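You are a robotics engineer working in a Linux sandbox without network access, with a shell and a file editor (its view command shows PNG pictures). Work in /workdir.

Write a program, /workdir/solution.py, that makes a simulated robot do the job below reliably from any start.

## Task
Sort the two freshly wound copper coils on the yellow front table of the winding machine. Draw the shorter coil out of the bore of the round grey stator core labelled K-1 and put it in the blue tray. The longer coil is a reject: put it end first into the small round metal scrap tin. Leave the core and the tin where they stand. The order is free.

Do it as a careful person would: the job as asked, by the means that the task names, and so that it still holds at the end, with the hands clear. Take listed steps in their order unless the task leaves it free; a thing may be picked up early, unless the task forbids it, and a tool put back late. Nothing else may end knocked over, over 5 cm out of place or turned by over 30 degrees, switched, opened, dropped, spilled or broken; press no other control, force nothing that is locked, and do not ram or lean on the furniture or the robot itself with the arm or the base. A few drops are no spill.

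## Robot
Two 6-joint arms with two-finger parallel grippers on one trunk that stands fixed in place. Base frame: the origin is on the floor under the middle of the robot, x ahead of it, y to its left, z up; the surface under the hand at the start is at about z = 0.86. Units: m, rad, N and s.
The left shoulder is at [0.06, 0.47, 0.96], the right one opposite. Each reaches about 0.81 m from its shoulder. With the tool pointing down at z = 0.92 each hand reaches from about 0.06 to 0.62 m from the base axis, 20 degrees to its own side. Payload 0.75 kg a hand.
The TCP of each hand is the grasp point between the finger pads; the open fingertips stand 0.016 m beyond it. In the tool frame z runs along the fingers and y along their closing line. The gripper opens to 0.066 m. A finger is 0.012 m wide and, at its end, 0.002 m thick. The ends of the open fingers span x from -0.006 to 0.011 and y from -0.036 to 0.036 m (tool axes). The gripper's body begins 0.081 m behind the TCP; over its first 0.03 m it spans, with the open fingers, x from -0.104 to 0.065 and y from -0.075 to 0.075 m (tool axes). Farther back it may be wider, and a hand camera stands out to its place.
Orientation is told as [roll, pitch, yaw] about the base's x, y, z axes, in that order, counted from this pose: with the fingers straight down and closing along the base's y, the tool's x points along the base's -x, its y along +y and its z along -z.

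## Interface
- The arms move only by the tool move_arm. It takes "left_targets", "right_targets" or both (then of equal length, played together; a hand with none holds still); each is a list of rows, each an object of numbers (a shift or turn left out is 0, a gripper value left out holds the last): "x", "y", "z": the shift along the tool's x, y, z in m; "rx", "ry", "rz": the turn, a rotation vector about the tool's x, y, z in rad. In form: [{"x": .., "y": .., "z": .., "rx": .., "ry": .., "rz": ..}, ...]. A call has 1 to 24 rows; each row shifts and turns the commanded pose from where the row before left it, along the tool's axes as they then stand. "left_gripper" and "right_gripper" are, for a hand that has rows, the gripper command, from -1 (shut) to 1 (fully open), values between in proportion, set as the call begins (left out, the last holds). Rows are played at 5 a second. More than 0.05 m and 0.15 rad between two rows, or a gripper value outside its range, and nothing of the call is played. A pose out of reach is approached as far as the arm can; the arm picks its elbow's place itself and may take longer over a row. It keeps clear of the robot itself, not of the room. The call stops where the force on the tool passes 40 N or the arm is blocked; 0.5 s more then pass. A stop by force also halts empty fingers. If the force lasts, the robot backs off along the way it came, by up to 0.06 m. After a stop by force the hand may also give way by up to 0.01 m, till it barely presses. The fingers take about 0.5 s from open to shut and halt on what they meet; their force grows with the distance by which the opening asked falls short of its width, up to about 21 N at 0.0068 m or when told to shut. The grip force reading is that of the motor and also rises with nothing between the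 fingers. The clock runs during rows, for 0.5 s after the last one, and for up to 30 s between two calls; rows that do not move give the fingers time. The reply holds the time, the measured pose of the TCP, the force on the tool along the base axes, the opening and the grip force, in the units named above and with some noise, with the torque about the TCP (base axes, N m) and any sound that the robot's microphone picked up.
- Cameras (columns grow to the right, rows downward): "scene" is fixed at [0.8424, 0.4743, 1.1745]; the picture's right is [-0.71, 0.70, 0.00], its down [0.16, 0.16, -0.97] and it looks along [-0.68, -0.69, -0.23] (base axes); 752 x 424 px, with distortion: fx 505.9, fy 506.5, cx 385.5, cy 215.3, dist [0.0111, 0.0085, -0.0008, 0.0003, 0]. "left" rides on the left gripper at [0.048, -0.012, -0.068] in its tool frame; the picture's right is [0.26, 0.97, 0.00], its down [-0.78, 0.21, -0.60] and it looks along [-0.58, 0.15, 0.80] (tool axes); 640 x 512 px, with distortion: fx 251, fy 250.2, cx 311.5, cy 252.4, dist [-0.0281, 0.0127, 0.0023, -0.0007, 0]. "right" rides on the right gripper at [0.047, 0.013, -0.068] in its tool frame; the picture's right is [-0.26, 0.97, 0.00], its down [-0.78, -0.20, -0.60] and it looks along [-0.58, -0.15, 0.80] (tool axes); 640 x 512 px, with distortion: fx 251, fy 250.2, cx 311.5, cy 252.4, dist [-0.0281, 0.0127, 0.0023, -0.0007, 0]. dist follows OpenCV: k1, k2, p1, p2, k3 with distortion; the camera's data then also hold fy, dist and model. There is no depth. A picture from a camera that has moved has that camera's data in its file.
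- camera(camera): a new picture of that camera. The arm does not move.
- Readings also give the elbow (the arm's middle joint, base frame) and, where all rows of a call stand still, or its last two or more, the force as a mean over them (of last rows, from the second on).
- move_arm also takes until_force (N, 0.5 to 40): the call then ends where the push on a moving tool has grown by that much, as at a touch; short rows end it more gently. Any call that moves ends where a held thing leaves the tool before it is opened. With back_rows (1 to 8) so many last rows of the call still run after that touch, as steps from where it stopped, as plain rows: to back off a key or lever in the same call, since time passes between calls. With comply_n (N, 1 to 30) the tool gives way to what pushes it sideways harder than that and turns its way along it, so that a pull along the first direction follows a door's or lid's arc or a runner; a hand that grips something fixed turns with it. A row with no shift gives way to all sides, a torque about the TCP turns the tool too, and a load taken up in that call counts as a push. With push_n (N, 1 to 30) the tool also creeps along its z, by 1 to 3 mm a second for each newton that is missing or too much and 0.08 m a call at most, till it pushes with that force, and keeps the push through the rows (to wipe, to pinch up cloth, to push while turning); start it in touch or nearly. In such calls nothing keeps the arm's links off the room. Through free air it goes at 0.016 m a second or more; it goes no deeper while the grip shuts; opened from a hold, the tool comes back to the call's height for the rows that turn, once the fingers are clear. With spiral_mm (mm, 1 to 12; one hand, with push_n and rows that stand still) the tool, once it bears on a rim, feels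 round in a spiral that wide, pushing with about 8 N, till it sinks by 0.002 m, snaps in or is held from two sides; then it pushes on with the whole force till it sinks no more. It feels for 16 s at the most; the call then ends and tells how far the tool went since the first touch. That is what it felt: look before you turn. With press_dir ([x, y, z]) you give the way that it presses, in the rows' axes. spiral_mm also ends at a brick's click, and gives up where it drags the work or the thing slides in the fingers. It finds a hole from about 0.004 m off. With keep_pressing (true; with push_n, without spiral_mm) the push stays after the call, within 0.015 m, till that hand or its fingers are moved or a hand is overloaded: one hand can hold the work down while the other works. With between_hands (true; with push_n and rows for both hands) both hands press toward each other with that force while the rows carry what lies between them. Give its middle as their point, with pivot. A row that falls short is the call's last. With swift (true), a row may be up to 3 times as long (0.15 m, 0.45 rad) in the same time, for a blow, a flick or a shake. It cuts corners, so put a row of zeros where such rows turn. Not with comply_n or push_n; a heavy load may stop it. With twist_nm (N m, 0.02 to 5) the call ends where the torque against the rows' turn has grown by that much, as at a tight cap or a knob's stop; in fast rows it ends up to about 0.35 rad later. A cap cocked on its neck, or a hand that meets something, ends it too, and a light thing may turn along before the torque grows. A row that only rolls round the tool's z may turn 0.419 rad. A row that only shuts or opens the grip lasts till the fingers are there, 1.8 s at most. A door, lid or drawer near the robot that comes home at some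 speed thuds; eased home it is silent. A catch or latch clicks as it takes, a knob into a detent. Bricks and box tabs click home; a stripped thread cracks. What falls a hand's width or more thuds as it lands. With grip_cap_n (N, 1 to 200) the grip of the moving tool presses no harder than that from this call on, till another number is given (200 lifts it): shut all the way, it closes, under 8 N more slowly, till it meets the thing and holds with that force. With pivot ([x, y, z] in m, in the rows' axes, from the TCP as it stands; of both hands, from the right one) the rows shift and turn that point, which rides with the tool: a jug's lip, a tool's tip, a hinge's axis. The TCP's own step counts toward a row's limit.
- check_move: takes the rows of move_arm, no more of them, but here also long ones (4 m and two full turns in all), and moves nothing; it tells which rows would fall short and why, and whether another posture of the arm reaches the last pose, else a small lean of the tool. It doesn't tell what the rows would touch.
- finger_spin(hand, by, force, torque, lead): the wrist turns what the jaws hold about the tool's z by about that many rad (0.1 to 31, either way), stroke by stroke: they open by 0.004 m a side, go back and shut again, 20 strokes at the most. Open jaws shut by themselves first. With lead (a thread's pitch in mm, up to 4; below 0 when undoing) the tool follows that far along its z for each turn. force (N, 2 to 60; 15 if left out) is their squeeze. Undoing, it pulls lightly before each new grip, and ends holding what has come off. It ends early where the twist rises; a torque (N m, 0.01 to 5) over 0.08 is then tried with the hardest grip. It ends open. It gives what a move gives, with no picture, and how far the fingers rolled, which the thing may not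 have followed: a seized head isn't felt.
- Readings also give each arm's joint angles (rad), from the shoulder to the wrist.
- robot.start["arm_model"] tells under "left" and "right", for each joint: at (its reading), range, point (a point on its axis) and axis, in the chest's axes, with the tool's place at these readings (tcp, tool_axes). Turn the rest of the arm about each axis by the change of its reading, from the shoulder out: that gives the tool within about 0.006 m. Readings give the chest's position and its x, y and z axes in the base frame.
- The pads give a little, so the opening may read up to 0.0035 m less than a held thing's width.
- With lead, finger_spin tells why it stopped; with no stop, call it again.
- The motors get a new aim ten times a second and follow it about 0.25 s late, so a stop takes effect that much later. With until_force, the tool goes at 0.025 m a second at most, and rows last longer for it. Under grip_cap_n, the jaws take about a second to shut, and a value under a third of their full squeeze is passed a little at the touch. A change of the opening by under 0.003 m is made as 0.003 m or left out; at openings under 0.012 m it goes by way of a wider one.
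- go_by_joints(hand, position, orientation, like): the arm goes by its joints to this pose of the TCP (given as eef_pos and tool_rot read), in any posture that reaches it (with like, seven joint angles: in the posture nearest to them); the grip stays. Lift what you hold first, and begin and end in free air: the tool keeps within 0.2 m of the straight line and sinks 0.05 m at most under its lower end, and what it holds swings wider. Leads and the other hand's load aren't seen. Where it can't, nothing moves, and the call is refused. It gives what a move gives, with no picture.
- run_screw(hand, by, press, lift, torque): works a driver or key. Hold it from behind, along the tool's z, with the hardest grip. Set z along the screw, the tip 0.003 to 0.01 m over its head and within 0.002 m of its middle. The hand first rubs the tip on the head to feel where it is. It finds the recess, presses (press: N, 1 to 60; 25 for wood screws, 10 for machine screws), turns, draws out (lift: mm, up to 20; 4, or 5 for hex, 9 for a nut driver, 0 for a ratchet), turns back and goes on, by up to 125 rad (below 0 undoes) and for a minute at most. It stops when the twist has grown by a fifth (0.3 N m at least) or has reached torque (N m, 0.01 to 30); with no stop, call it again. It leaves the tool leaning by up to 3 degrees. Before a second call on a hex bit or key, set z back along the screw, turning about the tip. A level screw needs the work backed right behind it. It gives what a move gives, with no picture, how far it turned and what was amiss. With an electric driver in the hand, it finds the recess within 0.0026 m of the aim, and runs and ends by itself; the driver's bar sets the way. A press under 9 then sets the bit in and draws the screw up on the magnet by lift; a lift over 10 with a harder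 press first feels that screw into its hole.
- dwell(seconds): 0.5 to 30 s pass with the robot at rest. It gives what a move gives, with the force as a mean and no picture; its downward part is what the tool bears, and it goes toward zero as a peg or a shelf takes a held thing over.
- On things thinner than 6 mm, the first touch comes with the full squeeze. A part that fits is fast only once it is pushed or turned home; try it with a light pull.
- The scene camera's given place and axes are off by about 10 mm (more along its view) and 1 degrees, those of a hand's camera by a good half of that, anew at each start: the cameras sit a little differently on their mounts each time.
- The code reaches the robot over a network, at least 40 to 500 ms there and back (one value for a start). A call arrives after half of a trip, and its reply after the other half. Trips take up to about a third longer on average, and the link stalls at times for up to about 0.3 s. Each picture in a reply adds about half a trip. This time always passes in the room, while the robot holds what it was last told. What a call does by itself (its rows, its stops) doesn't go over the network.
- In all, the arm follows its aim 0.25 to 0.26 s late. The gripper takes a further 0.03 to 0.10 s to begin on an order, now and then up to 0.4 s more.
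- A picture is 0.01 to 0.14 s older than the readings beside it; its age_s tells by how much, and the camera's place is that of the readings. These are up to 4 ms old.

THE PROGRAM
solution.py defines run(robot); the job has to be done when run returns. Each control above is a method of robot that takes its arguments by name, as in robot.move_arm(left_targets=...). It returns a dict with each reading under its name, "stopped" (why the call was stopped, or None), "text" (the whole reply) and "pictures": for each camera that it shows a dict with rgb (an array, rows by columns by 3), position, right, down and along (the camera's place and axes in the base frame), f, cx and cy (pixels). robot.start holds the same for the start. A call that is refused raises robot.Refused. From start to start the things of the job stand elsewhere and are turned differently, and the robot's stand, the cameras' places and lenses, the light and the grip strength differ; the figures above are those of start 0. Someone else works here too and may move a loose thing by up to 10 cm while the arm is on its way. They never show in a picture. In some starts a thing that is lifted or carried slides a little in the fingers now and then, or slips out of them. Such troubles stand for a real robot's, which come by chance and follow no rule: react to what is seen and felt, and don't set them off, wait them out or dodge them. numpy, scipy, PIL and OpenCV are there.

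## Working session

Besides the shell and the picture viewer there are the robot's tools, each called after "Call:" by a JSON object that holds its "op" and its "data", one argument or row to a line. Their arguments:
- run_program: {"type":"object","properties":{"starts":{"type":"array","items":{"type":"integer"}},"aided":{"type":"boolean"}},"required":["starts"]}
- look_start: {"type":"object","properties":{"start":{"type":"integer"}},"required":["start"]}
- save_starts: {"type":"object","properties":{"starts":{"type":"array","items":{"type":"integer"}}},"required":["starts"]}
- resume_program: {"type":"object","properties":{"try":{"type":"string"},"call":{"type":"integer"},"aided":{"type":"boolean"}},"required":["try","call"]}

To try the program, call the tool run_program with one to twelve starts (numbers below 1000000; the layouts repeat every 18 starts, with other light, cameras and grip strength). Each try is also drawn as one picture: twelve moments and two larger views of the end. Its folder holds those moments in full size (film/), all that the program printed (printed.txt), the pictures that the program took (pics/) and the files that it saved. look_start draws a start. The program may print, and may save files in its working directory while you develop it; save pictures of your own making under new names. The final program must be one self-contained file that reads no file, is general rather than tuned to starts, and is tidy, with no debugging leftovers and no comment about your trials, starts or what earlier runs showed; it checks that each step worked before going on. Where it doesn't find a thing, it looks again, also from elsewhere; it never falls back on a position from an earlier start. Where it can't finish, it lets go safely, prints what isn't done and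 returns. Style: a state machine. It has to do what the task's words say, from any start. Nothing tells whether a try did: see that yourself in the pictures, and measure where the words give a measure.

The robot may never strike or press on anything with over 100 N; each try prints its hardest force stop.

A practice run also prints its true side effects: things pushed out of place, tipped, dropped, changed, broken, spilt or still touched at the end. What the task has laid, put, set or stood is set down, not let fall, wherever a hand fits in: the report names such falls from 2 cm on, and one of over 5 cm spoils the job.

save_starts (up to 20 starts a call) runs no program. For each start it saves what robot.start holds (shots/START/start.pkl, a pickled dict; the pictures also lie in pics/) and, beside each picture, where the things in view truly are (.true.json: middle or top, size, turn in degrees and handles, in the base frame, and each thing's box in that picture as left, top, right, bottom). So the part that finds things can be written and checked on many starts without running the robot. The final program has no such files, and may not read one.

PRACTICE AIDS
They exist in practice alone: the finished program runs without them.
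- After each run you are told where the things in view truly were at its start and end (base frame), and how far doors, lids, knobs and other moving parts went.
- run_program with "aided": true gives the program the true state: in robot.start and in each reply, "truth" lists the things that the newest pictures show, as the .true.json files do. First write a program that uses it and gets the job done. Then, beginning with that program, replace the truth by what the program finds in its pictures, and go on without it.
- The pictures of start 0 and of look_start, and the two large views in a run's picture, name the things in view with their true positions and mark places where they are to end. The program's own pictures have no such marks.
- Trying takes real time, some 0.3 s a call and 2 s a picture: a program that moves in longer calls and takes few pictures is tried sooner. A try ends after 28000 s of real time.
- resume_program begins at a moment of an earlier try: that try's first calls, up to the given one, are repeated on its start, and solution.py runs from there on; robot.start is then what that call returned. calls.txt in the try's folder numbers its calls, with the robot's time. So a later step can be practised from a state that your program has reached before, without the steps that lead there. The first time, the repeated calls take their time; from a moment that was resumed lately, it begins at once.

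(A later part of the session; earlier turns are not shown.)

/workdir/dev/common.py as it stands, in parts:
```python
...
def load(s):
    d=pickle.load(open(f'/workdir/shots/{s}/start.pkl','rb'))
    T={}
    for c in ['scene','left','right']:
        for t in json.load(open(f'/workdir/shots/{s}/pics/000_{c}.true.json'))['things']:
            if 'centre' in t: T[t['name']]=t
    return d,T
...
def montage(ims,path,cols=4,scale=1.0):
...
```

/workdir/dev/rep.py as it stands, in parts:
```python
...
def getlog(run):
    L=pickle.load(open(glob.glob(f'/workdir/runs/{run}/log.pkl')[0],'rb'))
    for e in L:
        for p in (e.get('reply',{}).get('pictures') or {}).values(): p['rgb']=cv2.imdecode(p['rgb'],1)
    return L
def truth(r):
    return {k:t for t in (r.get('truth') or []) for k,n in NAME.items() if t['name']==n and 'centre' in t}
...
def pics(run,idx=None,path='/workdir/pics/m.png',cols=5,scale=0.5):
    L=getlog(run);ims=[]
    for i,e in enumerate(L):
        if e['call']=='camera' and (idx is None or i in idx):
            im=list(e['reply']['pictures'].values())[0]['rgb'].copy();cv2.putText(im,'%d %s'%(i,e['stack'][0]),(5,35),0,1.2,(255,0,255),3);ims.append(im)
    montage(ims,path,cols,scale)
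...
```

```bash
cd /workdir/dev && cat p4_job.py
```

```text
# ---------------------------------------------------------------- the job

class Trouble(Exception):
    """A step did not go as planned."""


class Job:
    """The state machine. Each state is a method that returns the next state."""

    def __init__(self, robot):
        self.robot = robot
        self.arms = {name: Arm(name, robot.start) for name in ('right', 'left')}
        self.belief = Belief(self.arms)
        self.coils = {}
        self.panel = None
        self.tries = dict.fromkeys(GOAL, 0)
        self.setbacks = 0
        self.name = self.goal = self.arm = self.plan = self.load = None

    def run(self):
        state = self.begin
        while state:
            try:
                state = state()
            except (Trouble, self.robot.Refused) as trouble:
                print(f'{state.__name__}: {trouble}')
                state = self.recover

    # Looking

    def picture(self, arm):
        return View(self.robot.camera(camera=arm.name)['pictures'][arm.name])

    def take_in(self, arm, view):
        """Update what is known from a picture. Returns the names of the things that were measured in it."""
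        view.hide_fingers(arm.mount, arm.opening)
        found = self.belief.observe(arm, view)
        places = self.belief.places
        if self.panel is None and 'core' in places:
            self.panel = np.r_[places['core'][:2], 0] + PANEL
        seen = find_coils(view, places)
        if self.load:
            self.load.follow(view)
            seen.pop(self.name, None)
        for name, coil in list(self.coils.items()):
            share = copper_share(view, coil, places)
            if (share is not None and share < 0.5) or any(new.distance(coil.centre) < 0 for new in seen.values()):
                del self.coils[name]
        self.coils.update(seen)
        return found | set(seen)

    def look(self, arm):
        return self.take_in(arm, self.picture(arm))

    def look_from(self, arm, pos):
        self.travel(arm, np.array(pos), LOOK_DOWN)
        return self.look(arm)

    def planner(self, without=None):
        coils = [coil for name, coil in self.coils.items() if name != without]
        return Planner(self.belief.places, coils, np.zeros(3) if self.panel is None else self.panel)

    def done(self, name):
        return name in self.coils and self.coils[name].where == GOAL[name]

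    # Moving

    def call(self, arm, rows, **options):
        reply = self.robot.move_arm(**{arm.name + '_targets': rows}, **options)
        for each in self.arms.values():
            each.read(reply)
        if reply['stopped'] or 'out of reach' in reply['text']:
            arm.command = arm.q.copy()
            raise Trouble(reply['stopped'] or 'a pose was out of reach')
        if self.load and self.arm.opening < EMPTY_OPENING:
            raise Trouble('the coil has left the fingers')

    def follow(self, arm, way):
        if way is None:
            raise Trouble('there is no way to the next pose')
        rows = arm.rows(way)
        rows.append((STILL, rows[-1][1]))
        for part in np.array_split(np.arange(len(rows)), (len(rows) + 23) // 24):
            arm.command = rows[part[-1]][1]
            self.call(arm, [rows[i][0] for i in part])

    def straight(self, arm, pos, axes, step=0.012, tolerance=np.inf):
        """Go along a straight line, then correct until the readings show the tool within the tolerance."""
        way = arm.line(arm.q, pos, axes, step)
        self.follow(arm, way)
        for _ in range(2):
            if np.linalg.norm(arm.pose()[0] - pos) > tolerance:
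                self.follow(arm, way[-1:])

    def rise(self, arm, height):
        pos, axes = arm.pose()
        if height > pos[2]:
            self.straight(arm, np.r_[pos[:2], height], axes)

    def travel(self, arm, pos, axes):
        """Go over everything to a pose, with the other arm out of the way."""
        for other in self.arms.values():
            if other is not arm:
                self.park(other)
        self.follow(arm, self.planner().way(arm, pos, axes, self.load and self.load.coil))

    def park(self, arm):
        pos = PARK * [1, arm.side, 1]
        if np.linalg.norm(arm.pose()[0] - pos) > 0.04:
            self.follow(arm, self.planner().way(arm, pos, LOOK_DOWN, None))

    def grip(self, arm, opening):
        self.call(arm, [STILL] * 4, **{arm.name + '_gripper': 2 * opening / FULL_OPENING - 1})

    def close_in(self, near, tolerance):
        """One step toward the pose that lies near over the planned one. True if the hand stands there already."""
        arm, plan = self.arm, self.plan
        pos, axes = arm.pose()
        miss, turn = plan.pos + near * UP - pos, np.linalg.norm(rotvec(axes.T @ plan.axes))
        if np.linalg.norm(miss[:2]) < tolerance and abs(miss[2]) < 0.012 and turn < 0.07:
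            return True
        if np.linalg.norm(miss[:2]) < 0.025 and turn < 0.25 and abs(miss[2]) < 0.08:
            self.straight(arm, plan.pos + near * UP, plan.axes, tolerance=0.8 * tolerance)
        else:
            self.travel(arm, plan.pos + HOVER * UP, plan.axes)
        return False

    def let_go(self):
        """Open a little, rise clear and open fully."""
        arm, self.load = self.arm, None
        if EMPTY_OPENING < arm.opening < RELEASE_OPENING - 0.003:
            self.grip(arm, RELEASE_OPENING)
        self.rise(arm, TABLE_Z + 0.135)
        self.grip(arm, FULL_OPENING)

    # States

    def begin(self):
        """Find each hand camera's place on its hand and take in a first picture."""
        for name, arm in self.arms.items():
            view = View(self.robot.start['pictures'][name])
            for lookout in LOOKOUTS[name]:
                pos, fit = locate_camera(view, arm.mount, arm.opening)
                if fit > 0.5:
                    arm.mount = (pos, arm.mount[1])
                    break
                self.travel(arm, np.array(lookout), LOOK_DOWN)
                view = self.picture(arm)
            self.take_in(arm, view)
        return self.choose

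    def choose(self):
        """Take up the first coil that is not yet in its place."""
        names = [name for name in GOAL if not self.done(name) and self.tries[name] < MAX_TRIES]
        if not names:
            return self.finish
        self.name, self.goal = names[0], GOAL[names[0]]
        self.tries[self.name] += 1
        self.setbacks = 0
        return self.search

    def search(self):
        """Look down from one place after another until the coil and all other things are known."""
        hands = ('left', 'right') if self.name == 'short' else ('right', 'left')
        for places in zip(*(LOOKOUTS[hand] for hand in hands)):
            for hand, pos in zip(hands, places):
                self.look_from(self.arms[hand], pos)
                if self.done(self.name):
                    return self.choose
                if self.name in self.coils and len(self.belief.places) == len(TOP):
                    return self.approach
        if self.name in self.coils and self.goal in self.belief.places:
            return self.approach
        self.tries[self.name] += MAX_TRIES // 2
        raise Trouble(f'the {self.name} coil or the {self.goal} is not found')

    def approach(self):
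        """Bring the open hand just over the coil, looking and planning anew after each step."""
        seen = set()
        for tolerance in np.linspace(0.0045, 0.009, 8):
            if self.name not in self.coils or self.goal not in self.belief.places or self.done(self.name):
                return self.choose
            self.plan = self.planner(without=self.name).grasp(self.coils[self.name], self.arms.values(), self.goal)
            if self.plan is None:
                raise Trouble(f'there is no grasp for the {self.name} coil')
            self.arm = self.plan.arm
            if self.close_in(0.035, tolerance) and self.name in seen:
                return self.grasp
            seen = self.look(self.arm)
        raise Trouble(f'the hand does not get over the {self.name} coil')

    def grasp(self):
        """Go down round the coil, see that it is still there, and close."""
        arm, plan = self.arm, self.plan
        if plan.opening < FULL_OPENING:
            self.grip(arm, plan.opening)
        self.straight(arm, plan.pos, plan.axes, 0.007, tolerance=0.004)
        self.look(arm)
        expected, coil = plan.held.carried(*arm.pose()), self.coils.get(self.name)
        if coil is None or np.linalg.norm(coil.centre - expected.centre) > 0.013:
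            raise Trouble(f'the {self.name} coil is not between the fingers')
        self.grip(arm, 0.0)
        if not GRIP_RANGE[0] < arm.opening < GRIP_RANGE[1]:
            raise Trouble(f'the fingers stopped at {arm.opening:.3f} m')
        view = self.picture(arm)
        view.hide_fingers(arm.mount, arm.opening)
        coil = replace(coil, axis=coil.axis * np.sign(coil.axis @ expected.axis))
        self.load = Load(coil.gripped(*arm.pose()), view, arm.mount)
        return self.lift

    def lift(self):
        """Draw the coil up and out; one that leans in the bore comes out away from both walls."""
        coil = self.coils.pop(self.name)
        pos, axes = self.arm.pose()
        self.straight(self.arm, pos + 0.07 * (unit(UP - coil.axis) if coil.upright else UP), axes, 0.008)
        self.look(self.arm)
        return self.carry

    def carry(self):
        """Bring the coil just over its goal, looking at both and planning anew after each step."""
        lookouts, seen = list(LOOKOUTS[self.arm.name]), set()
        for tolerance in np.linspace(0.006, 0.012, 12):
            if self.goal in self.belief.places:
                self.plan = self.planner().placing(self.arm, self.load.coil, self.goal)
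                if self.plan is None:
                    break
                if not self.close_in(HOVER, tolerance * (2 if self.goal == 'tray' else 1)):
                    seen = self.look(self.arm)
                    continue
                if self.goal in seen or len(lookouts) < len(LOOKOUTS[self.arm.name]):
                    return self.set_down
            if not lookouts:
                break
            self.look_from(self.arm, lookouts.pop(0))
        print(f'carry: the {self.name} coil cannot be brought over the {self.goal}')
        return self.put_aside

    def set_down(self):
        """Lower the coil onto the floor of its goal and let go. A stop a little early is a touchdown, too."""
        try:
            self.straight(self.arm, self.plan.pos, self.plan.axes, 0.007)
        except Trouble as trouble:
            print(f'set_down: {trouble}')
        miss = self.arm.pose()[0] - self.plan.pos
        if np.linalg.norm(miss[:2]) > 0.015 or miss[2] > 0.025:
            raise Trouble(f'the {self.name} coil has not come down in the {self.goal}')
        self.let_go()
        return self.inspect

    def inspect(self):
        """Look down on the goal to see where the coil has come to rest."""
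        self.look_from(self.arm, np.r_[self.belief.places[self.goal][:2] - [0.04, 0], 1.02])
        return self.choose

    def put_aside(self):
        """Lay the coil on a free spot of the table, or else on what is under it."""
        self.setbacks = max(self.setbacks, 2)
        plan = self.planner().placing(self.arm, self.load.coil, 'table')
        if plan:
            self.travel(self.arm, plan.pos + HOVER * UP, plan.axes)
        pos, axes = (plan.pos, plan.axes) if plan else self.arm.pose()
        points = np.vstack([self.load.coil.points(), *hand_points(RELEASE_OPENING)]) @ axes.T + pos
        self.straight(self.arm, pos - UP * (points[:, 2] - ground(points[:, :2], self.belief.places)).min(), axes, 0.007)
        self.let_go()
        return self.choose

    def recover(self):
        """After trouble: with the coil in hand rise and try again, or lay it aside; without it, clear the hand."""
        self.setbacks += 1
        if self.arm is None or self.setbacks > 6:
            return self.choose
        if self.load and self.arm.opening > EMPTY_OPENING and self.setbacks < 5:
            self.coils.pop(self.name, None)
            self.rise(self.arm, TABLE_Z + 0.14)
            self.look(self.arm)
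            return self.carry if self.setbacks < 3 else self.put_aside
        self.let_go()
        return self.choose

    def finish(self):
        for name, goal in GOAL.items():
            if not self.done(name):
                print(f'Not done: the {name} coil is not in the {goal}.')
        for arm in self.arms.values():
            try:
                self.park(arm)
            except (Trouble, self.robot.Refused) as trouble:
                print(f'The {arm.name} hand is not parked: {trouble}')


def run(robot):
    Job(robot).run()
```

```bash
cd /workdir/dev && python rep.py 008_start14 | cut -c1-220; ls ../runs/008_start14 ../runs/008_start14/film; cat ../runs/008_start14/printed.txt | head -30; cat spy.py; cat build.sh
```

```text
0  r   SEE core[-10.2   4.3] tin[-9.1  2.9] long:table[-12.5   4.1   2. ]0/0 short:core[-11.7   1.5  -1.6]31/-71
0  l   SEE core[-11.8  -3.1] tin[ 82.4 369.5] tray[-31.7   7.1] short:core[-12.7  -2.7  -2.1]-6/-75
1 search/look_from/travel r 16 p [ 256.2 -261.6 1105.1] F [7.5 9.2 8.2] o 66.0  
2 search/look_from/travel r 15 p [ 237.4 -320.9 1082.3] F [5.4 8.9 6.6] o 66.0  
3 search/look_from/travel l 16 p [ 330.4   81.8 1073.3] F [ 1.5 -3.1  6.9] o 66.0  
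4 search/look_from/travel l 16 p [ 379.2   60.9 1049. ] F [0.3 0.8 6.1] o 66.0  
5 search/look_from/look l   SEE core[-7.1  2.8] tin[6.3 8.5] tray[-12.3  14.3] short:core[-8.2  2.8 -2.1]1/-75
6 approach/close_in/travel l 5 p [344.4  73.2 988.7] F [  7.2 -17.6   0.3] o 66.0  
7 approach/look/picture l   SEE core[-1.8  1.8] tin[7.5 6. ] short:core[-2.2  1.8 -2.3]1/-77
8 approach/close_in/straight l 5 p [352.1  72.8 951.3] F [ 0.  -2.9  6.6] o 66.0  
9 approach/look/picture l   SEE core[-0.5  1.3] tin[8.1 4.8] short:core[-1.   1.3 -2.3]-0/-76
10 grasp/straight/follow l 6 p [353.4  72.  917.4] F [-0.7 -2.6  6.3] o 66.0   c [-6.3  0.6 27.9] ang -25 -90.0 15
11 grasp/look/picture l   SEE core[0.5 0.8] short:core[ 0.   0.9 -2.3]-1/-77
12 grasp/grip/call l 4 p [353.5  72.4 915.1] F [-0.7 -2.4  6.7] o 32.0   c [-4.1  0.5 26.8] ang -26 -92.0 14
14 lift/straight/follow l 10 p [347.3  74.3 985.4] F [ 0.5  1.4 -9.6] o 31.9   c [-19.8  -1.5  36.2] ang -34 -92.0 6
15 lift/look/picture l   SEE core[0.7 0.9] tin[7.7 4.6] held [-23.    0.   40.5] -38
16 carry/close_in/travel l 16 p [ 426.9  114.1 1008.5] F [-14.2  12.7  -5.7] o 31.7   c [-15.2  -4.   41.6] ang -42 -38.0 52
17 carry/close_in/travel l 15 p [515.9 153.  970.8] F [2.9 0.3 6.1] o 31.7   c [-8.6 -4.  42.4] ang -38 -1.0 83
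18 carry/look/picture l   SEE held [-23.    0.   40.5] -38
19 carry/look_from/travel l 23 p [ 383.2   62.1 1041.8] F [ 3.6 -7.9  4.6] o 0.0 stopped in row 22 (left hand): the held thing left the tool; the commanded pose is now the measured one  c [-106.5  108.3  137.5] ang 21 -1
20 recover/let_go/grip l 4 p [ 383.    62.4 1041.1] F [ 3.1 -6.2  4. ] o 65.9  
21 search/look_from/travel l 2 p [ 379.4   59.9 1047.5] F [ 1.1  0.3 -7.6] o 65.9  
22 search/look_from/look l   SEE core[0.5 1.1] tin[8.1 5. ]
23 search/look_from/travel l 12 p [ 239.6  322.3 1082.7] F [ 4.2 -9.4  5.2] o 65.9  
24 search/look_from/travel r 10 p [ 380.2 -149.1 1048.4] F [ -9.5 -12.1  -4.1] o 66.0  
25 search/look_from/look r   SEE core[-7.5 -1.8] tin[-5.9 -1.1] tray[-8.7 -0. ] long:table[-7.3 -0.5  2. ]2/0
26 search/look_from/travel r 10 p [ 239.  -320.6 1081.4] F [5.6 9.2 5.4] o 66.0  
27 search/look_from/travel l 11 p [ 460.8  201.6 1051.1] F [-12.3   8.7  -4.8] o 65.9  
28 search/look_from/look l   SEE core[-5.7 -1.3] tin[-5.3 -0.1] tray[-5.9 -1.1]
29 search/look_from/travel l 11 p [ 238.4  322.5 1082. ] F [ 8.2 -8.2  5.8] o 65.9  
30 search/look_from/travel r 12 p [ 479.7 -239.3 1047.2] F [-13.7  -9.3  -4.7] o 66.0  
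31 search/look_from/look r   SEE long:table[-8.5 -0.1  2. ]2/0
32 search/look_from/travel r 12 p [ 237.8 -322.3 1081.5] F [7.2 9.1 5. ] o 66.0  
33 search/look_from/travel l 15 p [ 319.8  -30.4 1049.7] F [-8.  23.7 -9.3] o 65.9  
34 search/look_from/look l   SEE core[-5.1 -0.1] tin[-5.9 -0.9] short:table[-4.2  3.7  2. ]-84/0
35 approach/close_in/travel l 17 p [329.2 -43.8 985.5] F [ 4.1 -9.6  1.2] o 65.9  
36 approach/close_in/travel l 16 p [334.8 -49.7 947.7] F [ 14.4 -25.6   1.9] o 65.9  
37 approach/close_in/travel l 16 p [347.3 -49.5 929.8] F [ 14.7 -22.5  -0.5] o 65.9  
38 approach/look/picture l   SEE core[-5.   0.4] short:table[-4.5  2.3  2. ]-86/0
39 approach/close_in/straight l 3 p [348.1 -52.  917.7] F [ 11.4 -16.4   1.1] o 65.9  
40 approach/look/picture l   SEE core[-4.7  1.2] short:table[-3.9  2.9  2. ]-86/0
41 grasp/straight/follow l 6 p [347.9 -51.2 881.8] F [ 1.9 -3.6  6.5] o 65.9   c [-0.7  1.8  6.3] ang 16 -174.0 46
42 grasp/look/picture l   SEE short:table[-4.3  5.7  2. ]-85/0
43 grasp/grip/call l 4 p [348.3 -51.  879.9] F [ 2.2 -3.4  6. ] o 32.1   c [0.3 2.2 4.7] ang 16 -175.0 46
45 lift/straight/follow l 10 p [348.  -51.2 943.6] F [-1.3 -0.9 -9.8] o 32.1   c [-1.   1.8  4.8] ang 16 -175.0 45
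46 lift/look/picture l   SEE core[-4.8  0.6] held [-2.5  0.   0.7] 60
47 carry/close_in/travel l 9 p [516.   98.2 951.2] F [ 19.7 -14.5  -1.3] o 32.1   c [-4.1  1.3  4.8] ang 16 -149.0 45
48 carry/look/picture l   SEE tray[-3.8 -2. ] held [-2.5  0.   0.7] 60
49 set_down/straight/follow l 11 p [516.9  97.2 882.3] F [ 3.2 -1.8  6.2] o 32.1   c [3.1 1.  3.2] ang 16 -148.0 46
50 set_down/let_go/grip l 4 p [517.   97.7 880.9] F [ 4.1 -1.3  4.3] o 48.1  
51 set_down/let_go/rise l 11 p [516.2  96.6 990.1] F [ 0.3  0.1 -8.9] o 48.1  
52 set_down/let_go/grip l 4 p [517.   97.4 991.9] F [ 1.3 -0.7 -7.5] o 66.0  
53 inspect/look_from/travel l 17 p [498.7  96.3 995.1] F [ 6.5 -5.1 -4.7] o 66.0  
54 inspect/look_from/travel l 17 p [ 485.6   97.5 1001.3] F [ 1.7 -2.2 -6.4] o 66.0  
55 inspect/look_from/travel l 17 p [ 475.4   98.3 1019.7] F [ 5.5 -3.8 -6.6] o 66.0  
56 inspect/look_from/look l   SEE core[-3.9 -1.1] tray[-3.6 -2.1] short:tray[-3.7  1.1  1. ]-60/0
57 search/look_from/travel l 14 p [ 237.3  322.4 1082.1] F [ 7.3 -8.6  5.9] o 66.0  
58 search/look_from/travel r 10 p [ 379.1 -148.8 1046.8] F [ -9.4 -12.2  -4.4] o 66.0  
59 search/look_from/look r   SEE core[-3.7 -1.3] tin[-5.1 -1.4] tray[-3.9 -1.8] long:table[-7.1  0.1  2. ]2/0
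60 approach/close_in/travel r 5 p [ 370.9 -180.5  954.4] F [ 9.1 15.2  0.3] o 66.0  
61 approach/look/picture r   SEE tin[-4.4 -1.8] long:table[-6.7 -1.1  2. ]0/0
62 approach/close_in/straight r 5 p [ 371.  -181.5  914.4] F [0.9 2.5 7.3] o 66.0  
63 approach/look/picture r   SEE tin[-4.1 -1.8] long:table[-6.4 -1.5  2. ]2/0
64 grasp/straight/follow r 6 p [ 371.4 -181.3  879.3] F [1.3 2.1 7. ] o 66.0   c [11.  -0.1 10.1] ang 60 -90.0 90
65 grasp/look/picture r   SEE long:table[-5.3 -1.7  2. ]2/0
66 grasp/grip/call r 4 p [ 370.8 -182.9  877.4] F [-0.7 -1.6  3.5] o 36.0   c [13.8 -0.6  8.4] ang 60 89.0 90
68 lift/straight/follow r 10 p [ 370.  -182.5  945. ] F [  0.1   0.1 -10.4] o 36.0   c [13.4  0.8  8.7] ang 61 81.0 90
69 lift/look/picture r   SEE core[-3.2 -1.5] tin[-4.7 -1.5] held [12.4 -0.   6.4] 60
70 carry/close_in/travel r 17 p [ 412.7 -153.6  989.7] F [ -7.9 -12.1   0.1] o 35.9   c [14.7  0.  10.8] ang 58 -135.0 108
71 carry/close_in/travel r 17 p [ 451.3 -108.3  998.9] F [ -7.4 -14.7  -1.4] o 35.9   c [13.5 -0.2 10.2] ang 52 -179.0 177
72 carry/look/picture r   SEE tin[-5.  -1.7] held [12.4 -0.   6.4] 60
73 set_down/straight/follow r 12 p [ 452.2 -111.2  929.3] F [-0.4  2.8 10.1] o 35.9   c [14.1 -0.4  8.3] ang 53 -179.0 178
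74 set_down/let_go/grip r 4 p [ 451.1 -111.2  923.1] F [0.1 2.3 4.1] o 48.0  
75 set_down/let_go/rise r 7 p [ 451.4 -111.7  990.4] F [ 0.8  0.7 -9.3] o 47.8  
76 set_down/let_go/grip r 4 p [ 452.3 -111.7  992.1] F [ 2.3  4.6 -5.7] o 65.9  
77 inspect/look_from/travel r 16 p [ 435.1 -119.2 1003.1] F [-0.6 -0.1 -9. ] o 65.9  
78 inspect/look_from/travel r 15 p [ 407.  -111.3 1019.6] F [-1.4 -1.  -8.2] o 65.9  
79 inspect/look_from/look r   SEE tin[-4.8 -0.5] tray[-3.8 -1.6] long:tin[-4.8 -2.  -1.3]-61/-59
80 finish/park/follow r 12 p [ 237.5 -320.  1080.6] F [5.9 8.4 4.9] o 65.9  
../runs/008_start14:
calls.txt
film
film.png
log.pkl
pics
printed.txt
solution.py

../runs/008_start14/film:
00_0s.png
01_15s.png
02_45s.png
03_59s.png
04_79s.png
05_94s.png
06_123s.png
07_147s.png
08_167s.png
09_186s.png
10_225s.png
11_241s.png
carry: stopped in row 22 (left hand): the held thing left the tool; the commanded pose is now the measured one


# ---- development logging only
import pickle as _pk, time as _time, traceback as _tb, sys as _sys, copy as _copy
np.set_printoptions(precision=3,suppress=True,linewidth=200)
def _pack(r):
    r=dict(r)
    if r.get('pictures'):
        r['pictures']={k:{**p,'rgb':cv2.imencode('.png',np.asarray(p['rgb']))[1]} for k,p in r['pictures'].items()}
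    return r
class _Spy:
    def __init__(s,robot):
        s._r=robot;s.start=robot.start;s.Refused=robot.Refused;s.log=[dict(call='start',reply=_pack(robot.start))];s.job=None
    def __getattr__(s,n):
        f=getattr(s._r,n)
        def g(**k):
            fr=_sys._getframe(1);st=[]
            while fr: st.append(fr.f_code.co_name);fr=fr.f_back
            j=s.job
            e=dict(call=n,args=k,stack=st[:st.index('run')][::-1],name=j.name,held=j.load and j.load.coil,coils=dict(j.coils),places=dict(j.belief.places),
                   error={h:a.error.copy() for h,a in j.arms.items()},mount={h:a.mount for h,a in j.arms.items()},q={h:a.q.copy() for h,a in j.arms.items()},
                   plan=j.plan and (j.plan.arm.name,j.plan.pos,j.plan.axes,j.plan.opening,j.plan.cost))
            for key in ('held',): e[key]=e[key] and dict(vars(e[key]))
            e['coils']={k_:dict(vars(c)) for k_,c in e['coils'].items()}
            s.log.append(e)
            r=f(**k);e['reply']=_pack(r)
            return r
        return g
def run(robot):
    s=_Spy(robot);j=Job.__new__(Job);s.job=j
    ti=Job.take_in
    def take_in(self,arm,view):
        r=ti(self,arm,view);s.log[-1].setdefault('seen',[]).append((arm.name,set(r),view.pos,view.axes,dict(self.belief.places),{k:dict(vars(c)) for k,c in self.coils.items()}));s.log[-1]['after']=self.load and dict(vars(self.load.coil))
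        return r
    Job.take_in=take_in
    try:
        j.__init__(s);j.run()
    except Exception: _tb.print_exc(file=_sys.stdout)
    finally:
        Job.take_in=ti
        _pk.dump(s.log,open('log.pkl','wb'))
#!/bin/bash
cd /workdir/dev
cat p1_base.py p2_coils.py p3_plan.py p4_job.py > final.py
if [ "$1" = final ]; then cp final.py ../solution.py; else cat final.py spy.py > ../solution.py; fi
python -c "import final" && wc -l ../solution.py
```

```bash
cd /workdir/dev && cat rep.py | head -60; python - <<'E'
import pickle,numpy as np
L=pickle.load(open('../runs/008_start14/log.pkl','rb'))
for i,e in enumerate(L):
    r=e.get('reply',{})
    t=r.get('truth')
    if t and i<36:
        if isinstance(t,dict): t=[x for v in t.values() for x in v] 
        s=[(x.get('name'),np.round(x.get('middle',x.get('top')),3).tolist()) for x in t if 'tin' in x.get('name','') or 'coil' in x.get('name','')]
        print(i,e['call'],r.get('time_s'),s)
E
```

```text
import sys,glob,pickle,builtins
from common import *
from final import *
np.set_printoptions(precision=1,suppress=True,linewidth=220)
NAME={'core':'bare stator core','tin':'scrap tin','tray':'coil tray','short':'short copper coil','long':'tall copper coil'}
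def getlog(run):
    L=pickle.load(open(glob.glob(f'/workdir/runs/{run}/log.pkl')[0],'rb'))
    for e in L:
        for p in (e.get('reply',{}).get('pictures') or {}).values(): p['rgb']=cv2.imdecode(p['rgb'],1)
    return L
def truth(r):
    return {k:t for t in (r.get('truth') or []) for k,n in NAME.items() if t['name']==n and 'centre' in t}
def taxis(t):
    y,ti=np.radians(t['yaw']),np.radians(t['tilt'])
    return np.array([np.sin(y)*np.sin(ti),-np.cos(y)*np.sin(ti),np.cos(ti)])
def inhand(t,R):
    y,ti=np.radians(t['yaw']),np.radians(t['tilt'])
    # axis lies in the tool's x-z plane and has the true tilt: two solutions
    base=np.arctan2(R[2,0],R[2,2]);k=np.hypot(R[2,0],R[2,2]);d=np.arccos(np.clip(-abs(np.cos(ti))/k,-1,1))
    c=[np.degrees(wrap(base+s*d)) for s in (1,-1)]
    return min(c,key=lambda a:abs(a-(25 if 'tall' in t['name'] else -25)))
def report(run,a=0,b=999):
    G=np.zeros(3)
    L=getlog(run);arms={h:Arm(h,L[0]['reply']) for h in ('left','right')}
    for i,e in enumerate(L):
        print=builtins.print if a<=i<=b else (lambda *x:None)
        r=e.get('reply',{});T=truth(r);st='/'.join(e.get('stack',[])[:3])
        if e['call']=='move_arm':
            h='left' if 'left_targets' in e['args'] else 'right';A=arms[h]
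            if not r: print(i,st,'REFUSED');continue
            A.read(r);A.error=e['error'][h];p,R=A.pose()
            print(i,st,h[0],len(e['args'][h+'_targets']),'p',p*1e3,'F',np.array(r[h+'_ft_force']),'o %.1f'%(A.opening*1e3),r['stopped'] or '',r.get('sound') or '',
              *(['c',(np.array(T[e['name']]['centre'])+G-p)@R*1e3,'ang %.0f'%inhand(T[e['name']],R),T[e['name']]['yaw'],T[e['name']]['tilt']] if (e['held'] or 'grasp' in st) and e['name'] in T else []))
        for h,seen,pos,axes,places,coils in e.get('seen',[]):
            d=[places[n][:2]-T[n]['centre'][:2] for n in TOP if n in seen and n in T]
            if d: G=np.r_[d[0],0]
            print(i,st,h[0],'  SEE',*[n+str((places[n][:2]-T[n]['centre'][:2])*1e3) if n in T else n for n in TOP if n in seen],
                  *[n+':'+c['where']+(str((c['centre']-T[n]['centre'])*1e3) if n in T else '')+'%.0f/%.0f'%(np.degrees(heading_of(c['axis'])),np.degrees(np.arcsin(c['axis'][2]))) for n,c in coils.items() if n in seen],
                  *['-'+n for n in list(e.get('places',[]))+list(e.get('coils',[])) if n not in places and n not in coils],*(['held',e['after']['centre']*1e3,'%.0f'%np.degrees(np.arctan2(*e['after']['axis'][::2]))] if e.get('after') else []))
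def pics(run,idx=None,path='/workdir/pics/m.png',cols=5,scale=0.5):
    L=getlog(run);ims=[]
    for i,e in enumerate(L):
        if e['call']=='camera' and (idx is None or i in idx):
            im=list(e['reply']['pictures'].values())[0]['rgb'].copy();cv2.putText(im,'%d %s'%(i,e['stack'][0]),(5,35),0,1.2,(255,0,255),3);ims.append(im)
    montage(ims,path,cols,scale)
if __name__=='__main__':
    report(sys.argv[1],*map(int,sys.argv[2:]))
    pics(sys.argv[1])Traceback (most recent call last):
  File "<stdin>", line 8, in <module>
    return _wrapfunc(a, 'round', decimals=decimals, out=out)
    return _wrapit(obj, method, *args, **kwds)
    result = getattr(arr, method)(*args, **kwds)
TypeError: unsupported operand type(s) for *: 'NoneType' and 'float'
```

View /workdir/runs/008_start14/film.png

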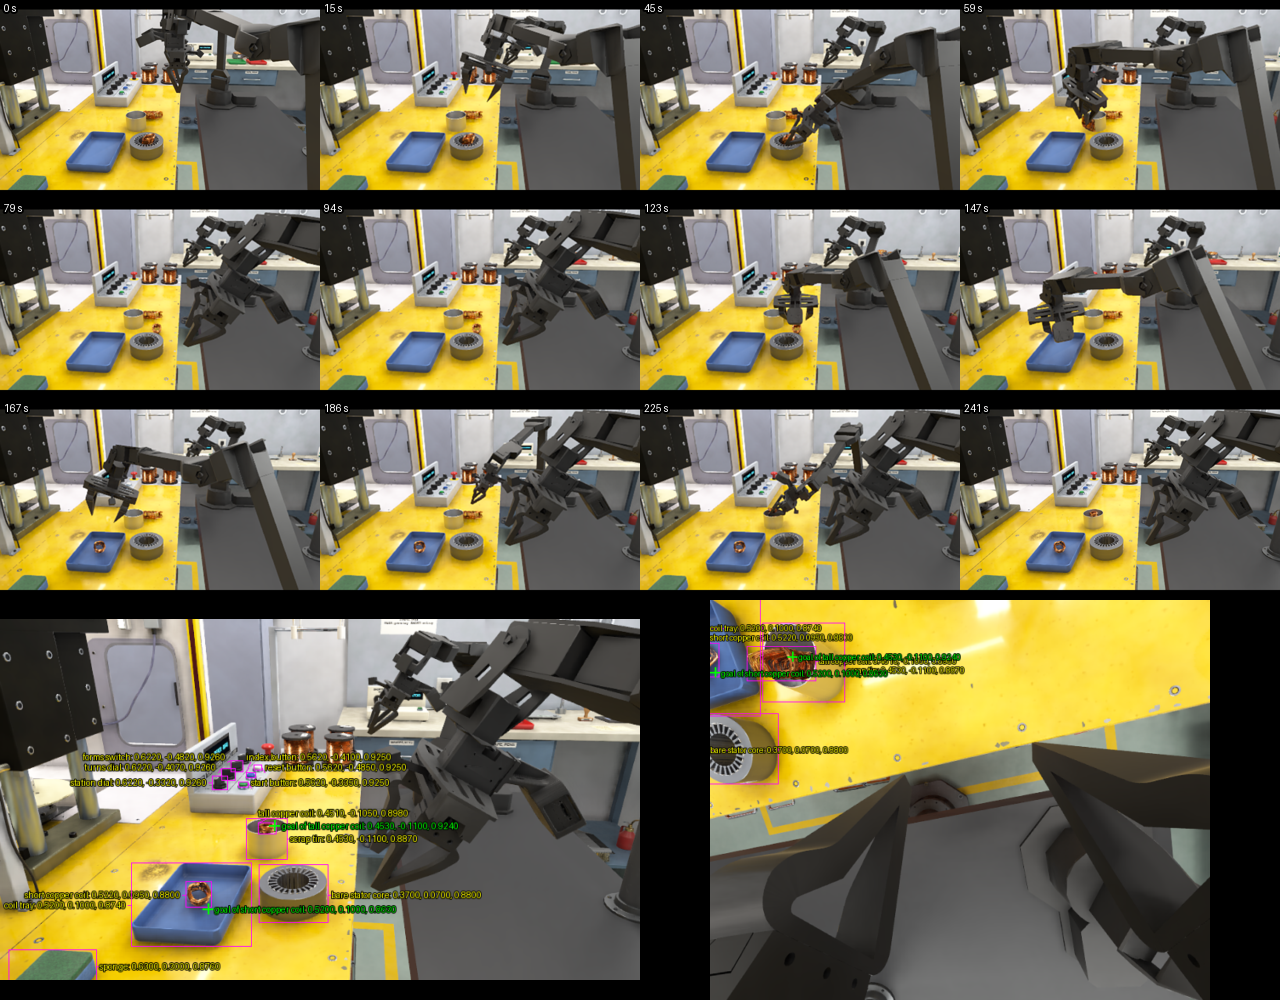

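```bash
cd /workdir/dev && python - <<'E'
from rep import *
L=getlog('008_start14')
for i,e in enumerate(L[:36]):
    r=e.get('reply',{});T=truth(r)
    print(i,e['call'],r.get('time_s'),{k:(T[k]['centre'],T[k]['yaw'],T[k]['tilt']) for k in ('tin','short') if k in T})
pics('008_start14',[15,18,22,34],cols=2,scale=1)
E
```

```text
0 start 0.0 {'tin': ([0.439, -0.093, 0.887], 106.0, 0), 'short': ([0.367, 0.07, 0.892], -90.0, 15)}
1 move_arm 7.7 {'tin': ([0.439, -0.093, 0.887], 106.0, 0), 'short': ([0.367, 0.07, 0.892], -90.0, 15)}
2 move_arm 11.3 {'tin': ([0.439, -0.093, 0.887], 106.0, 0), 'short': ([0.367, 0.07, 0.892], -90.0, 15)}
3 move_arm 15.2 {'tin': ([0.439, -0.093, 0.887], 106.0, 0), 'short': ([0.367, 0.07, 0.892], -90.0, 15)}
4 move_arm 19.1 {'tin': ([0.439, -0.093, 0.887], 106.0, 0), 'short': ([0.367, 0.07, 0.892], -90.0, 15)}
5 camera None {'tin': ([0.439, -0.093, 0.887], 106.0, 0), 'short': ([0.367, 0.07, 0.892], -90.0, 15)}
6 move_arm 32.7 {'tin': ([0.439, -0.093, 0.887], 106.0, 0), 'short': ([0.367, 0.07, 0.892], -90.0, 15)}
7 camera None {'tin': ([0.439, -0.093, 0.887], 106.0, 0), 'short': ([0.367, 0.07, 0.892], -90.0, 15)}
8 move_arm 38.8 {'tin': ([0.439, -0.093, 0.887], 106.0, 0), 'short': ([0.367, 0.07, 0.892], -90.0, 15)}
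9 camera None {'tin': ([0.439, -0.093, 0.887], 106.0, 0), 'short': ([0.367, 0.07, 0.892], -90.0, 15)}
10 move_arm 45.3 {'tin': ([0.439, -0.093, 0.887], 106.0, 0), 'short': ([0.367, 0.07, 0.892], -90.0, 15)}
11 camera None {'tin': ([0.439, -0.093, 0.887], 106.0, 0), 'short': ([0.367, 0.07, 0.892], -90.0, 15)}
12 move_arm 48.8 {'tin': ([0.439, -0.093, 0.887], 106.0, 0), 'short': ([0.367, 0.071, 0.892], -92.0, 14)}
13 camera None {'tin': ([0.439, -0.093, 0.887], 106.0, 0), 'short': ([0.367, 0.071, 0.892], -92.0, 14)}
14 move_arm 52.3 {'tin': ([0.439, -0.093, 0.887], 106.0, 0), 'short': ([0.355, 0.075, 0.945], -92.0, 6)}
15 camera None {'tin': ([0.439, -0.093, 0.887], 106.0, 0), 'short': ([0.355, 0.075, 0.945], -92.0, 6)}
16 move_arm 59.1 {'tin': ([0.439, -0.093, 0.887], 106.0, 0), 'short': ([0.417, 0.093, 0.97], -38.0, 52)}
17 move_arm 62.8 {'tin': ([0.439, -0.093, 0.887], 106.0, 0), 'short': ([0.511, 0.116, 0.947], -1.0, 83)}
18 camera None {'tin': ([0.439, -0.093, 0.887], 106.0, 0), 'short': ([0.511, 0.116, 0.947], -1.0, 83)}
19 move_arm 70.9 {'tin': ([0.453, -0.11, 0.887], 94.0, 0), 'short': ([0.351, -0.055, 0.876], -174.0, 46)}
20 move_arm 72.8 {'tin': ([0.453, -0.11, 0.887], 94.0, 0), 'short': ([0.351, -0.055, 0.876], -174.0, 46)}
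21 move_arm 73.8 {'tin': ([0.453, -0.11, 0.887], 94.0, 0), 'short': ([0.351, -0.055, 0.876], -174.0, 46)}
22 camera None {'tin': ([0.453, -0.11, 0.887], 94.0, 0), 'short': ([0.351, -0.055, 0.876], -174.0, 46)}
23 move_arm 78.7 {'tin': ([0.453, -0.11, 0.887], 94.0, 0), 'short': ([0.351, -0.055, 0.876], -174.0, 46)}
24 move_arm 81.4 {'tin': ([0.453, -0.11, 0.887], 94.0, 0), 'short': ([0.351, -0.055, 0.876], -174.0, 46)}
25 camera None {'tin': ([0.453, -0.11, 0.887], 94.0, 0), 'short': ([0.351, -0.055, 0.876], -174.0, 46)}
26 move_arm 86.0 {'tin': ([0.453, -0.11, 0.887], 94.0, 0), 'short': ([0.351, -0.055, 0.876], -174.0, 46)}
27 move_arm 88.9 {'tin': ([0.453, -0.11, 0.887], 94.0, 0), 'short': ([0.351, -0.055, 0.876], -174.0, 46)}
28 camera None {'tin': ([0.453, -0.11, 0.887], 94.0, 0), 'short': ([0.351, -0.055, 0.876], -174.0, 46)}
29 move_arm 93.7 {'tin': ([0.453, -0.11, 0.887], 94.0, 0), 'short': ([0.351, -0.055, 0.876], -174.0, 46)}
30 move_arm 96.8 {'tin': ([0.453, -0.11, 0.887], 94.0, 0), 'short': ([0.351, -0.055, 0.876], -174.0, 46)}
31 camera None {'tin': ([0.453, -0.11, 0.887], 94.0, 0), 'short': ([0.351, -0.055, 0.876], -174.0, 46)}
32 move_arm 101.7 {'tin': ([0.453, -0.11, 0.887], 94.0, 0), 'short': ([0.351, -0.055, 0.876], -174.0, 46)}
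33 move_arm 105.4 {'tin': ([0.453, -0.11, 0.887], 94.0, 0), 'short': ([0.351, -0.055, 0.876], -174.0, 46)}
34 camera None {'tin': ([0.453, -0.11, 0.887], 94.0, 0), 'short': ([0.351, -0.055, 0.876], -174.0, 46)}
35 move_arm 114.9 {'tin': ([0.453, -0.11, 0.887], 94.0, 0), 'short': ([0.351, -0.055, 0.876], -174.0, 46)}
```

View /workdir/pics/m.png

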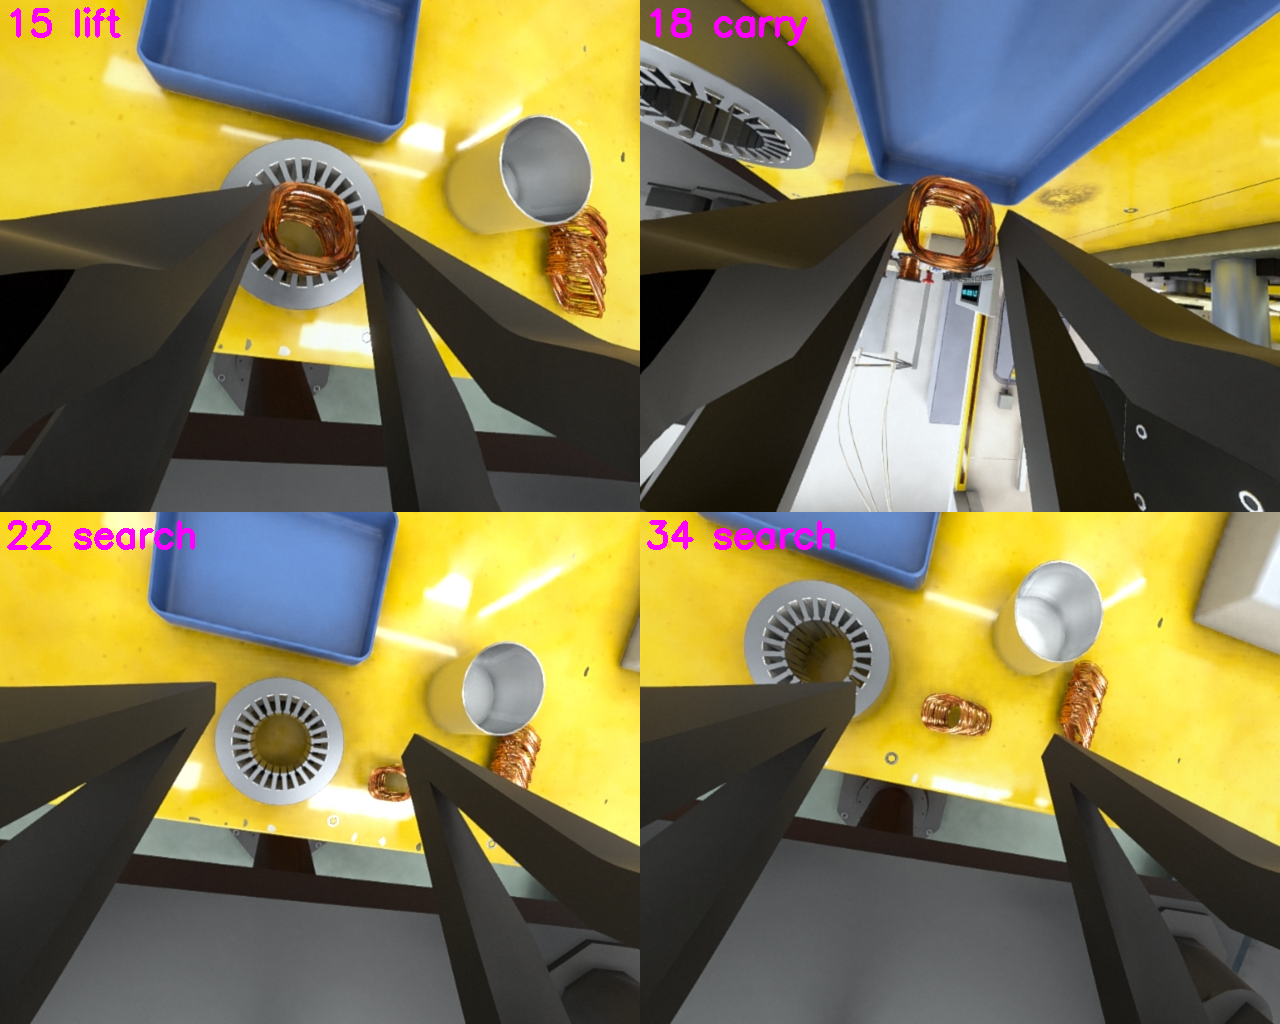

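```bash
cd /workdir/dev && python - <<'E'
from rep import *
import os
for run in sorted(os.listdir('../runs')):
    if not os.path.exists(f'../runs/{run}/log.pkl') or run[:3]<'006': continue
    L=pickle.load(open(f'../runs/{run}/log.pkl','rb'))
    s=[]
    for e in L[1:]:
        st=e['stack']
        k=st[0][:3]+(':LF' if st[1]=='look_from' and st[0]=='carry' else '')
        if e['call']=='camera': k+='*'
        else: continue
        s.append(k)
    print(run,len(L),' '.join(s))
E
```

```text
006_start0 70 sea* app* app* app* app* gra* gra* lif* car* car* set* ins* sea* sea* app* app* gra* gra* lif* car* car* set* ins*
006_start2 71 sea* app* app* app* gra* gra* lif* car* car* set* ins* sea* app* app* gra* gra* lif* car* car* set* ins* sea*
006_start3 73 sea* app* app* gra* gra* lif* car* car* set* ins* sea* app* app* gra* gra* sea* app* app* gra* gra* lif* car* car* set* ins*
007_start4 57 sea* app* app* gra* gra* lif* car* car* ins* sea* app* app* gra* gra* lif* car* car:LF* car* ins*
007_start5 51 sea* app* app* gra* gra* lif* car* car* ins* sea* app* app* gra* gra* lif* car* ins*
007_start6 57 sea* app* app* gra* gra* lif* car* car* ins* sea* app* app* gra* gra* lif* car* car:LF* car* ins*
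007_start7 121 sea* sea* app* app* gra* gra* sea* app* app* gra* gra* lif* car* car* ins* sea* app* app* app* app* app* app* app* app* sea* app* app* app* app* app* gra* gra* lif* car* car* car:LF* car* car* ins*
007_start8 52 sea* app* app* gra* gra* lif* car* car* ins* sea* app* app* gra* gra* lif* car* ins*
007_start9 55 sea* app* app* gra* gra* lif* car* car* ins* sea* app* app* gra* gra* lif* car* car:LF* car* ins*
008_start1 61 sea* app* app* gra* gra* lif* car* ins* sea* app* app* sea* sea* sea* app* app* gra* gra* lif* car* ins*
008_start10 55 sea* app* app* gra* gra* lif* car* ins* sea* app* app* gra* gra* lif* car* car:LF* car* ins*
008_start11 61 sea* app* app* gra* gra* lif* car* ins* sea* app* app* sea* sea* sea* app* app* gra* gra* lif* car* ins*
008_start12 62 sea* app* app* gra* gra* lif* car* ins* sea* app* app* gra* gra* sea* app* app* gra* gra* lif* car* ins*
008_start13 53 sea* app* app* gra* gra* lif* car* ins* sea* app* sea* app* app* gra* gra* lif* car* ins*
008_start14 81 sea* app* app* gra* gra* lif* car* sea* sea* sea* sea* sea* app* app* gra* gra* lif* car* ins* sea* app* app* gra* gra* lif* car* ins*
008_start15 49 sea* app* app* gra* gra* lif* car* ins* sea* app* app* gra* gra* lif* car* ins*
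008_start7 63 sea* sea* app* app* gra* gra* lif* car* car:LF* car* ins* sea* app* app* gra* gra* lif* car* car:LF* car* ins*
```

```bash
cd /workdir/dev && for r in 008_start1 008_start11 008_start13; do echo == $r; python rep.py $r 24 46 | grep SEE | cut -c1-200; done; python - <<'E'
from rep import *
ims=[]
for run in ['008_start1','008_start11','008_start13']:
    L=getlog(run)
    idx=[i for i,e in enumerate(L) if e['call']=='camera']
    k=[i for i in idx if L[i]['stack'][0]=='inspect'][0]
    sel=[i for i in idx if i>k][:4]
    for i in sel:
        im=list(L[i]['reply']['pictures'].values())[0]['rgb'].copy();cv2.putText(im,'%s %d %s'%(run[4:],i,L[i]['stack'][0]),(5,35),0,1.2,(255,0,255),3);ims.append(im)
montage(ims,'/workdir/pics/m.png',4,0.6)
E
```

```text
== 008_start1
24 inspect/look_from/look l   SEE core[-7.8 -5.2] tin[-12.1  -8.1] tray[-6.6 -9.2] short:tray[-6.1 -6.8 -1. ]-90/0
27 search/look_from/look r   SEE core[-3.2 -5.7] tin[-5.4 -6.8] tray[-3.1 -7.1] long:table[-8.1 -4.2  2. ]0/0
29 approach/look/picture r   SEE tin[-4.9 -6.9] long:table[-7.1 -5.4  2. ]1/0
31 approach/look/picture r   SEE -long
33 search/look_from/look r   SEE core[-2.6 -6.2] tin[-4.3 -6.6] tray[-2.6 -6.7]
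36 search/look_from/look l   SEE core[-2.4 -4.7] tin[-5.3 -6. ] tray[-2.6 -6.8] short:tray[-0.2 -3.8 -1. ]87/0
39 search/look_from/look r   SEE tin[-5.1 -6.8] long:table[-7.3 -3.1  2. ]2/0
41 approach/look/picture r   SEE long:table[-7.2 -4.3  2. ]0/0
43 approach/look/picture r   SEE long:table[-7.7 -4.5  2. ]0/0
45 grasp/look/picture r   SEE long:table[-6.6 -4.5  2. ]2/0
== 008_start11
24 inspect/look_from/look l   SEE core[-1.9 -1.2] tin[-3.3 -0.2] tray[-2. -2.] short:tray[-1.8  1.8 -1. ]-88/0
27 search/look_from/look r   SEE core[-0.8  1.9] tin[-2.1  4. ] tray[-1.2  1. ] long:table[-4.5  4.4  2. ]1/0
29 approach/look/picture r   SEE tin[-1.4  4.3] long:table[-3.7  4.8  2. ]1/0
31 approach/look/picture r   SEE tin[-1.5  3.8] -long
33 search/look_from/look r   SEE core[-0.4  1.8] tin[-1.8  4.4] tray[-0.9  1.6]
36 search/look_from/look l   SEE core[-0.2  2.8] tin[-1.8  3.1] tray[-0.6  2.2] short:tray[-0.1  4.4 -1. ]88/0
39 search/look_from/look r   SEE long:table[-2.6  5.1  2. ]-2/0
41 approach/look/picture r   SEE tin[-0.5  3.2] long:table[-2.3  3.8  2. ]-3/0
43 approach/look/picture r   SEE long:table[-2.8  4.3  2. ]-2/0
45 grasp/look/picture r   SEE long:table[-1.4  4.2  2. ]-2/0
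== 008_start13
24 inspect/look_from/look l   SEE core[-7.7 -2.3] tin[-11.   -5.3] tray[-6.8 -6.2] short:tray[-7.9 -2.9 -1. ]-71/0
27 search/look_from/look r   SEE core[-1.6 -1.4] tin[-2.8 -1.9] tray[-2.3 -2. ] long:table[-5.6 -0.6  2. ]2/0
29 approach/look/picture r   SEE -long
31 search/look_from/look r   SEE core[-0.9 -1.4] tin[-2.  -1.6] tray[-1.6 -1.1] long:table[-3.6 -0.8  2. ]-6/0
33 approach/look/picture r   SEE tin[-1.3 -1.7] long:table[-3.  -1.2  2. ]-6/0
35 approach/look/picture r   SEE long:table[-2.9 -2.1  2. ]-7/0
37 grasp/look/picture r   SEE long:table[-2.6 -2.2  2. ]-6/0
41 lift/look/picture r   SEE tin[-1.5 -2.1] held [ 8.8 -0.   7.7] 60
44 carry/look/picture r   SEE tin[-0.5 -1.7] held [ 8.8 -0.   7.7] 60
```

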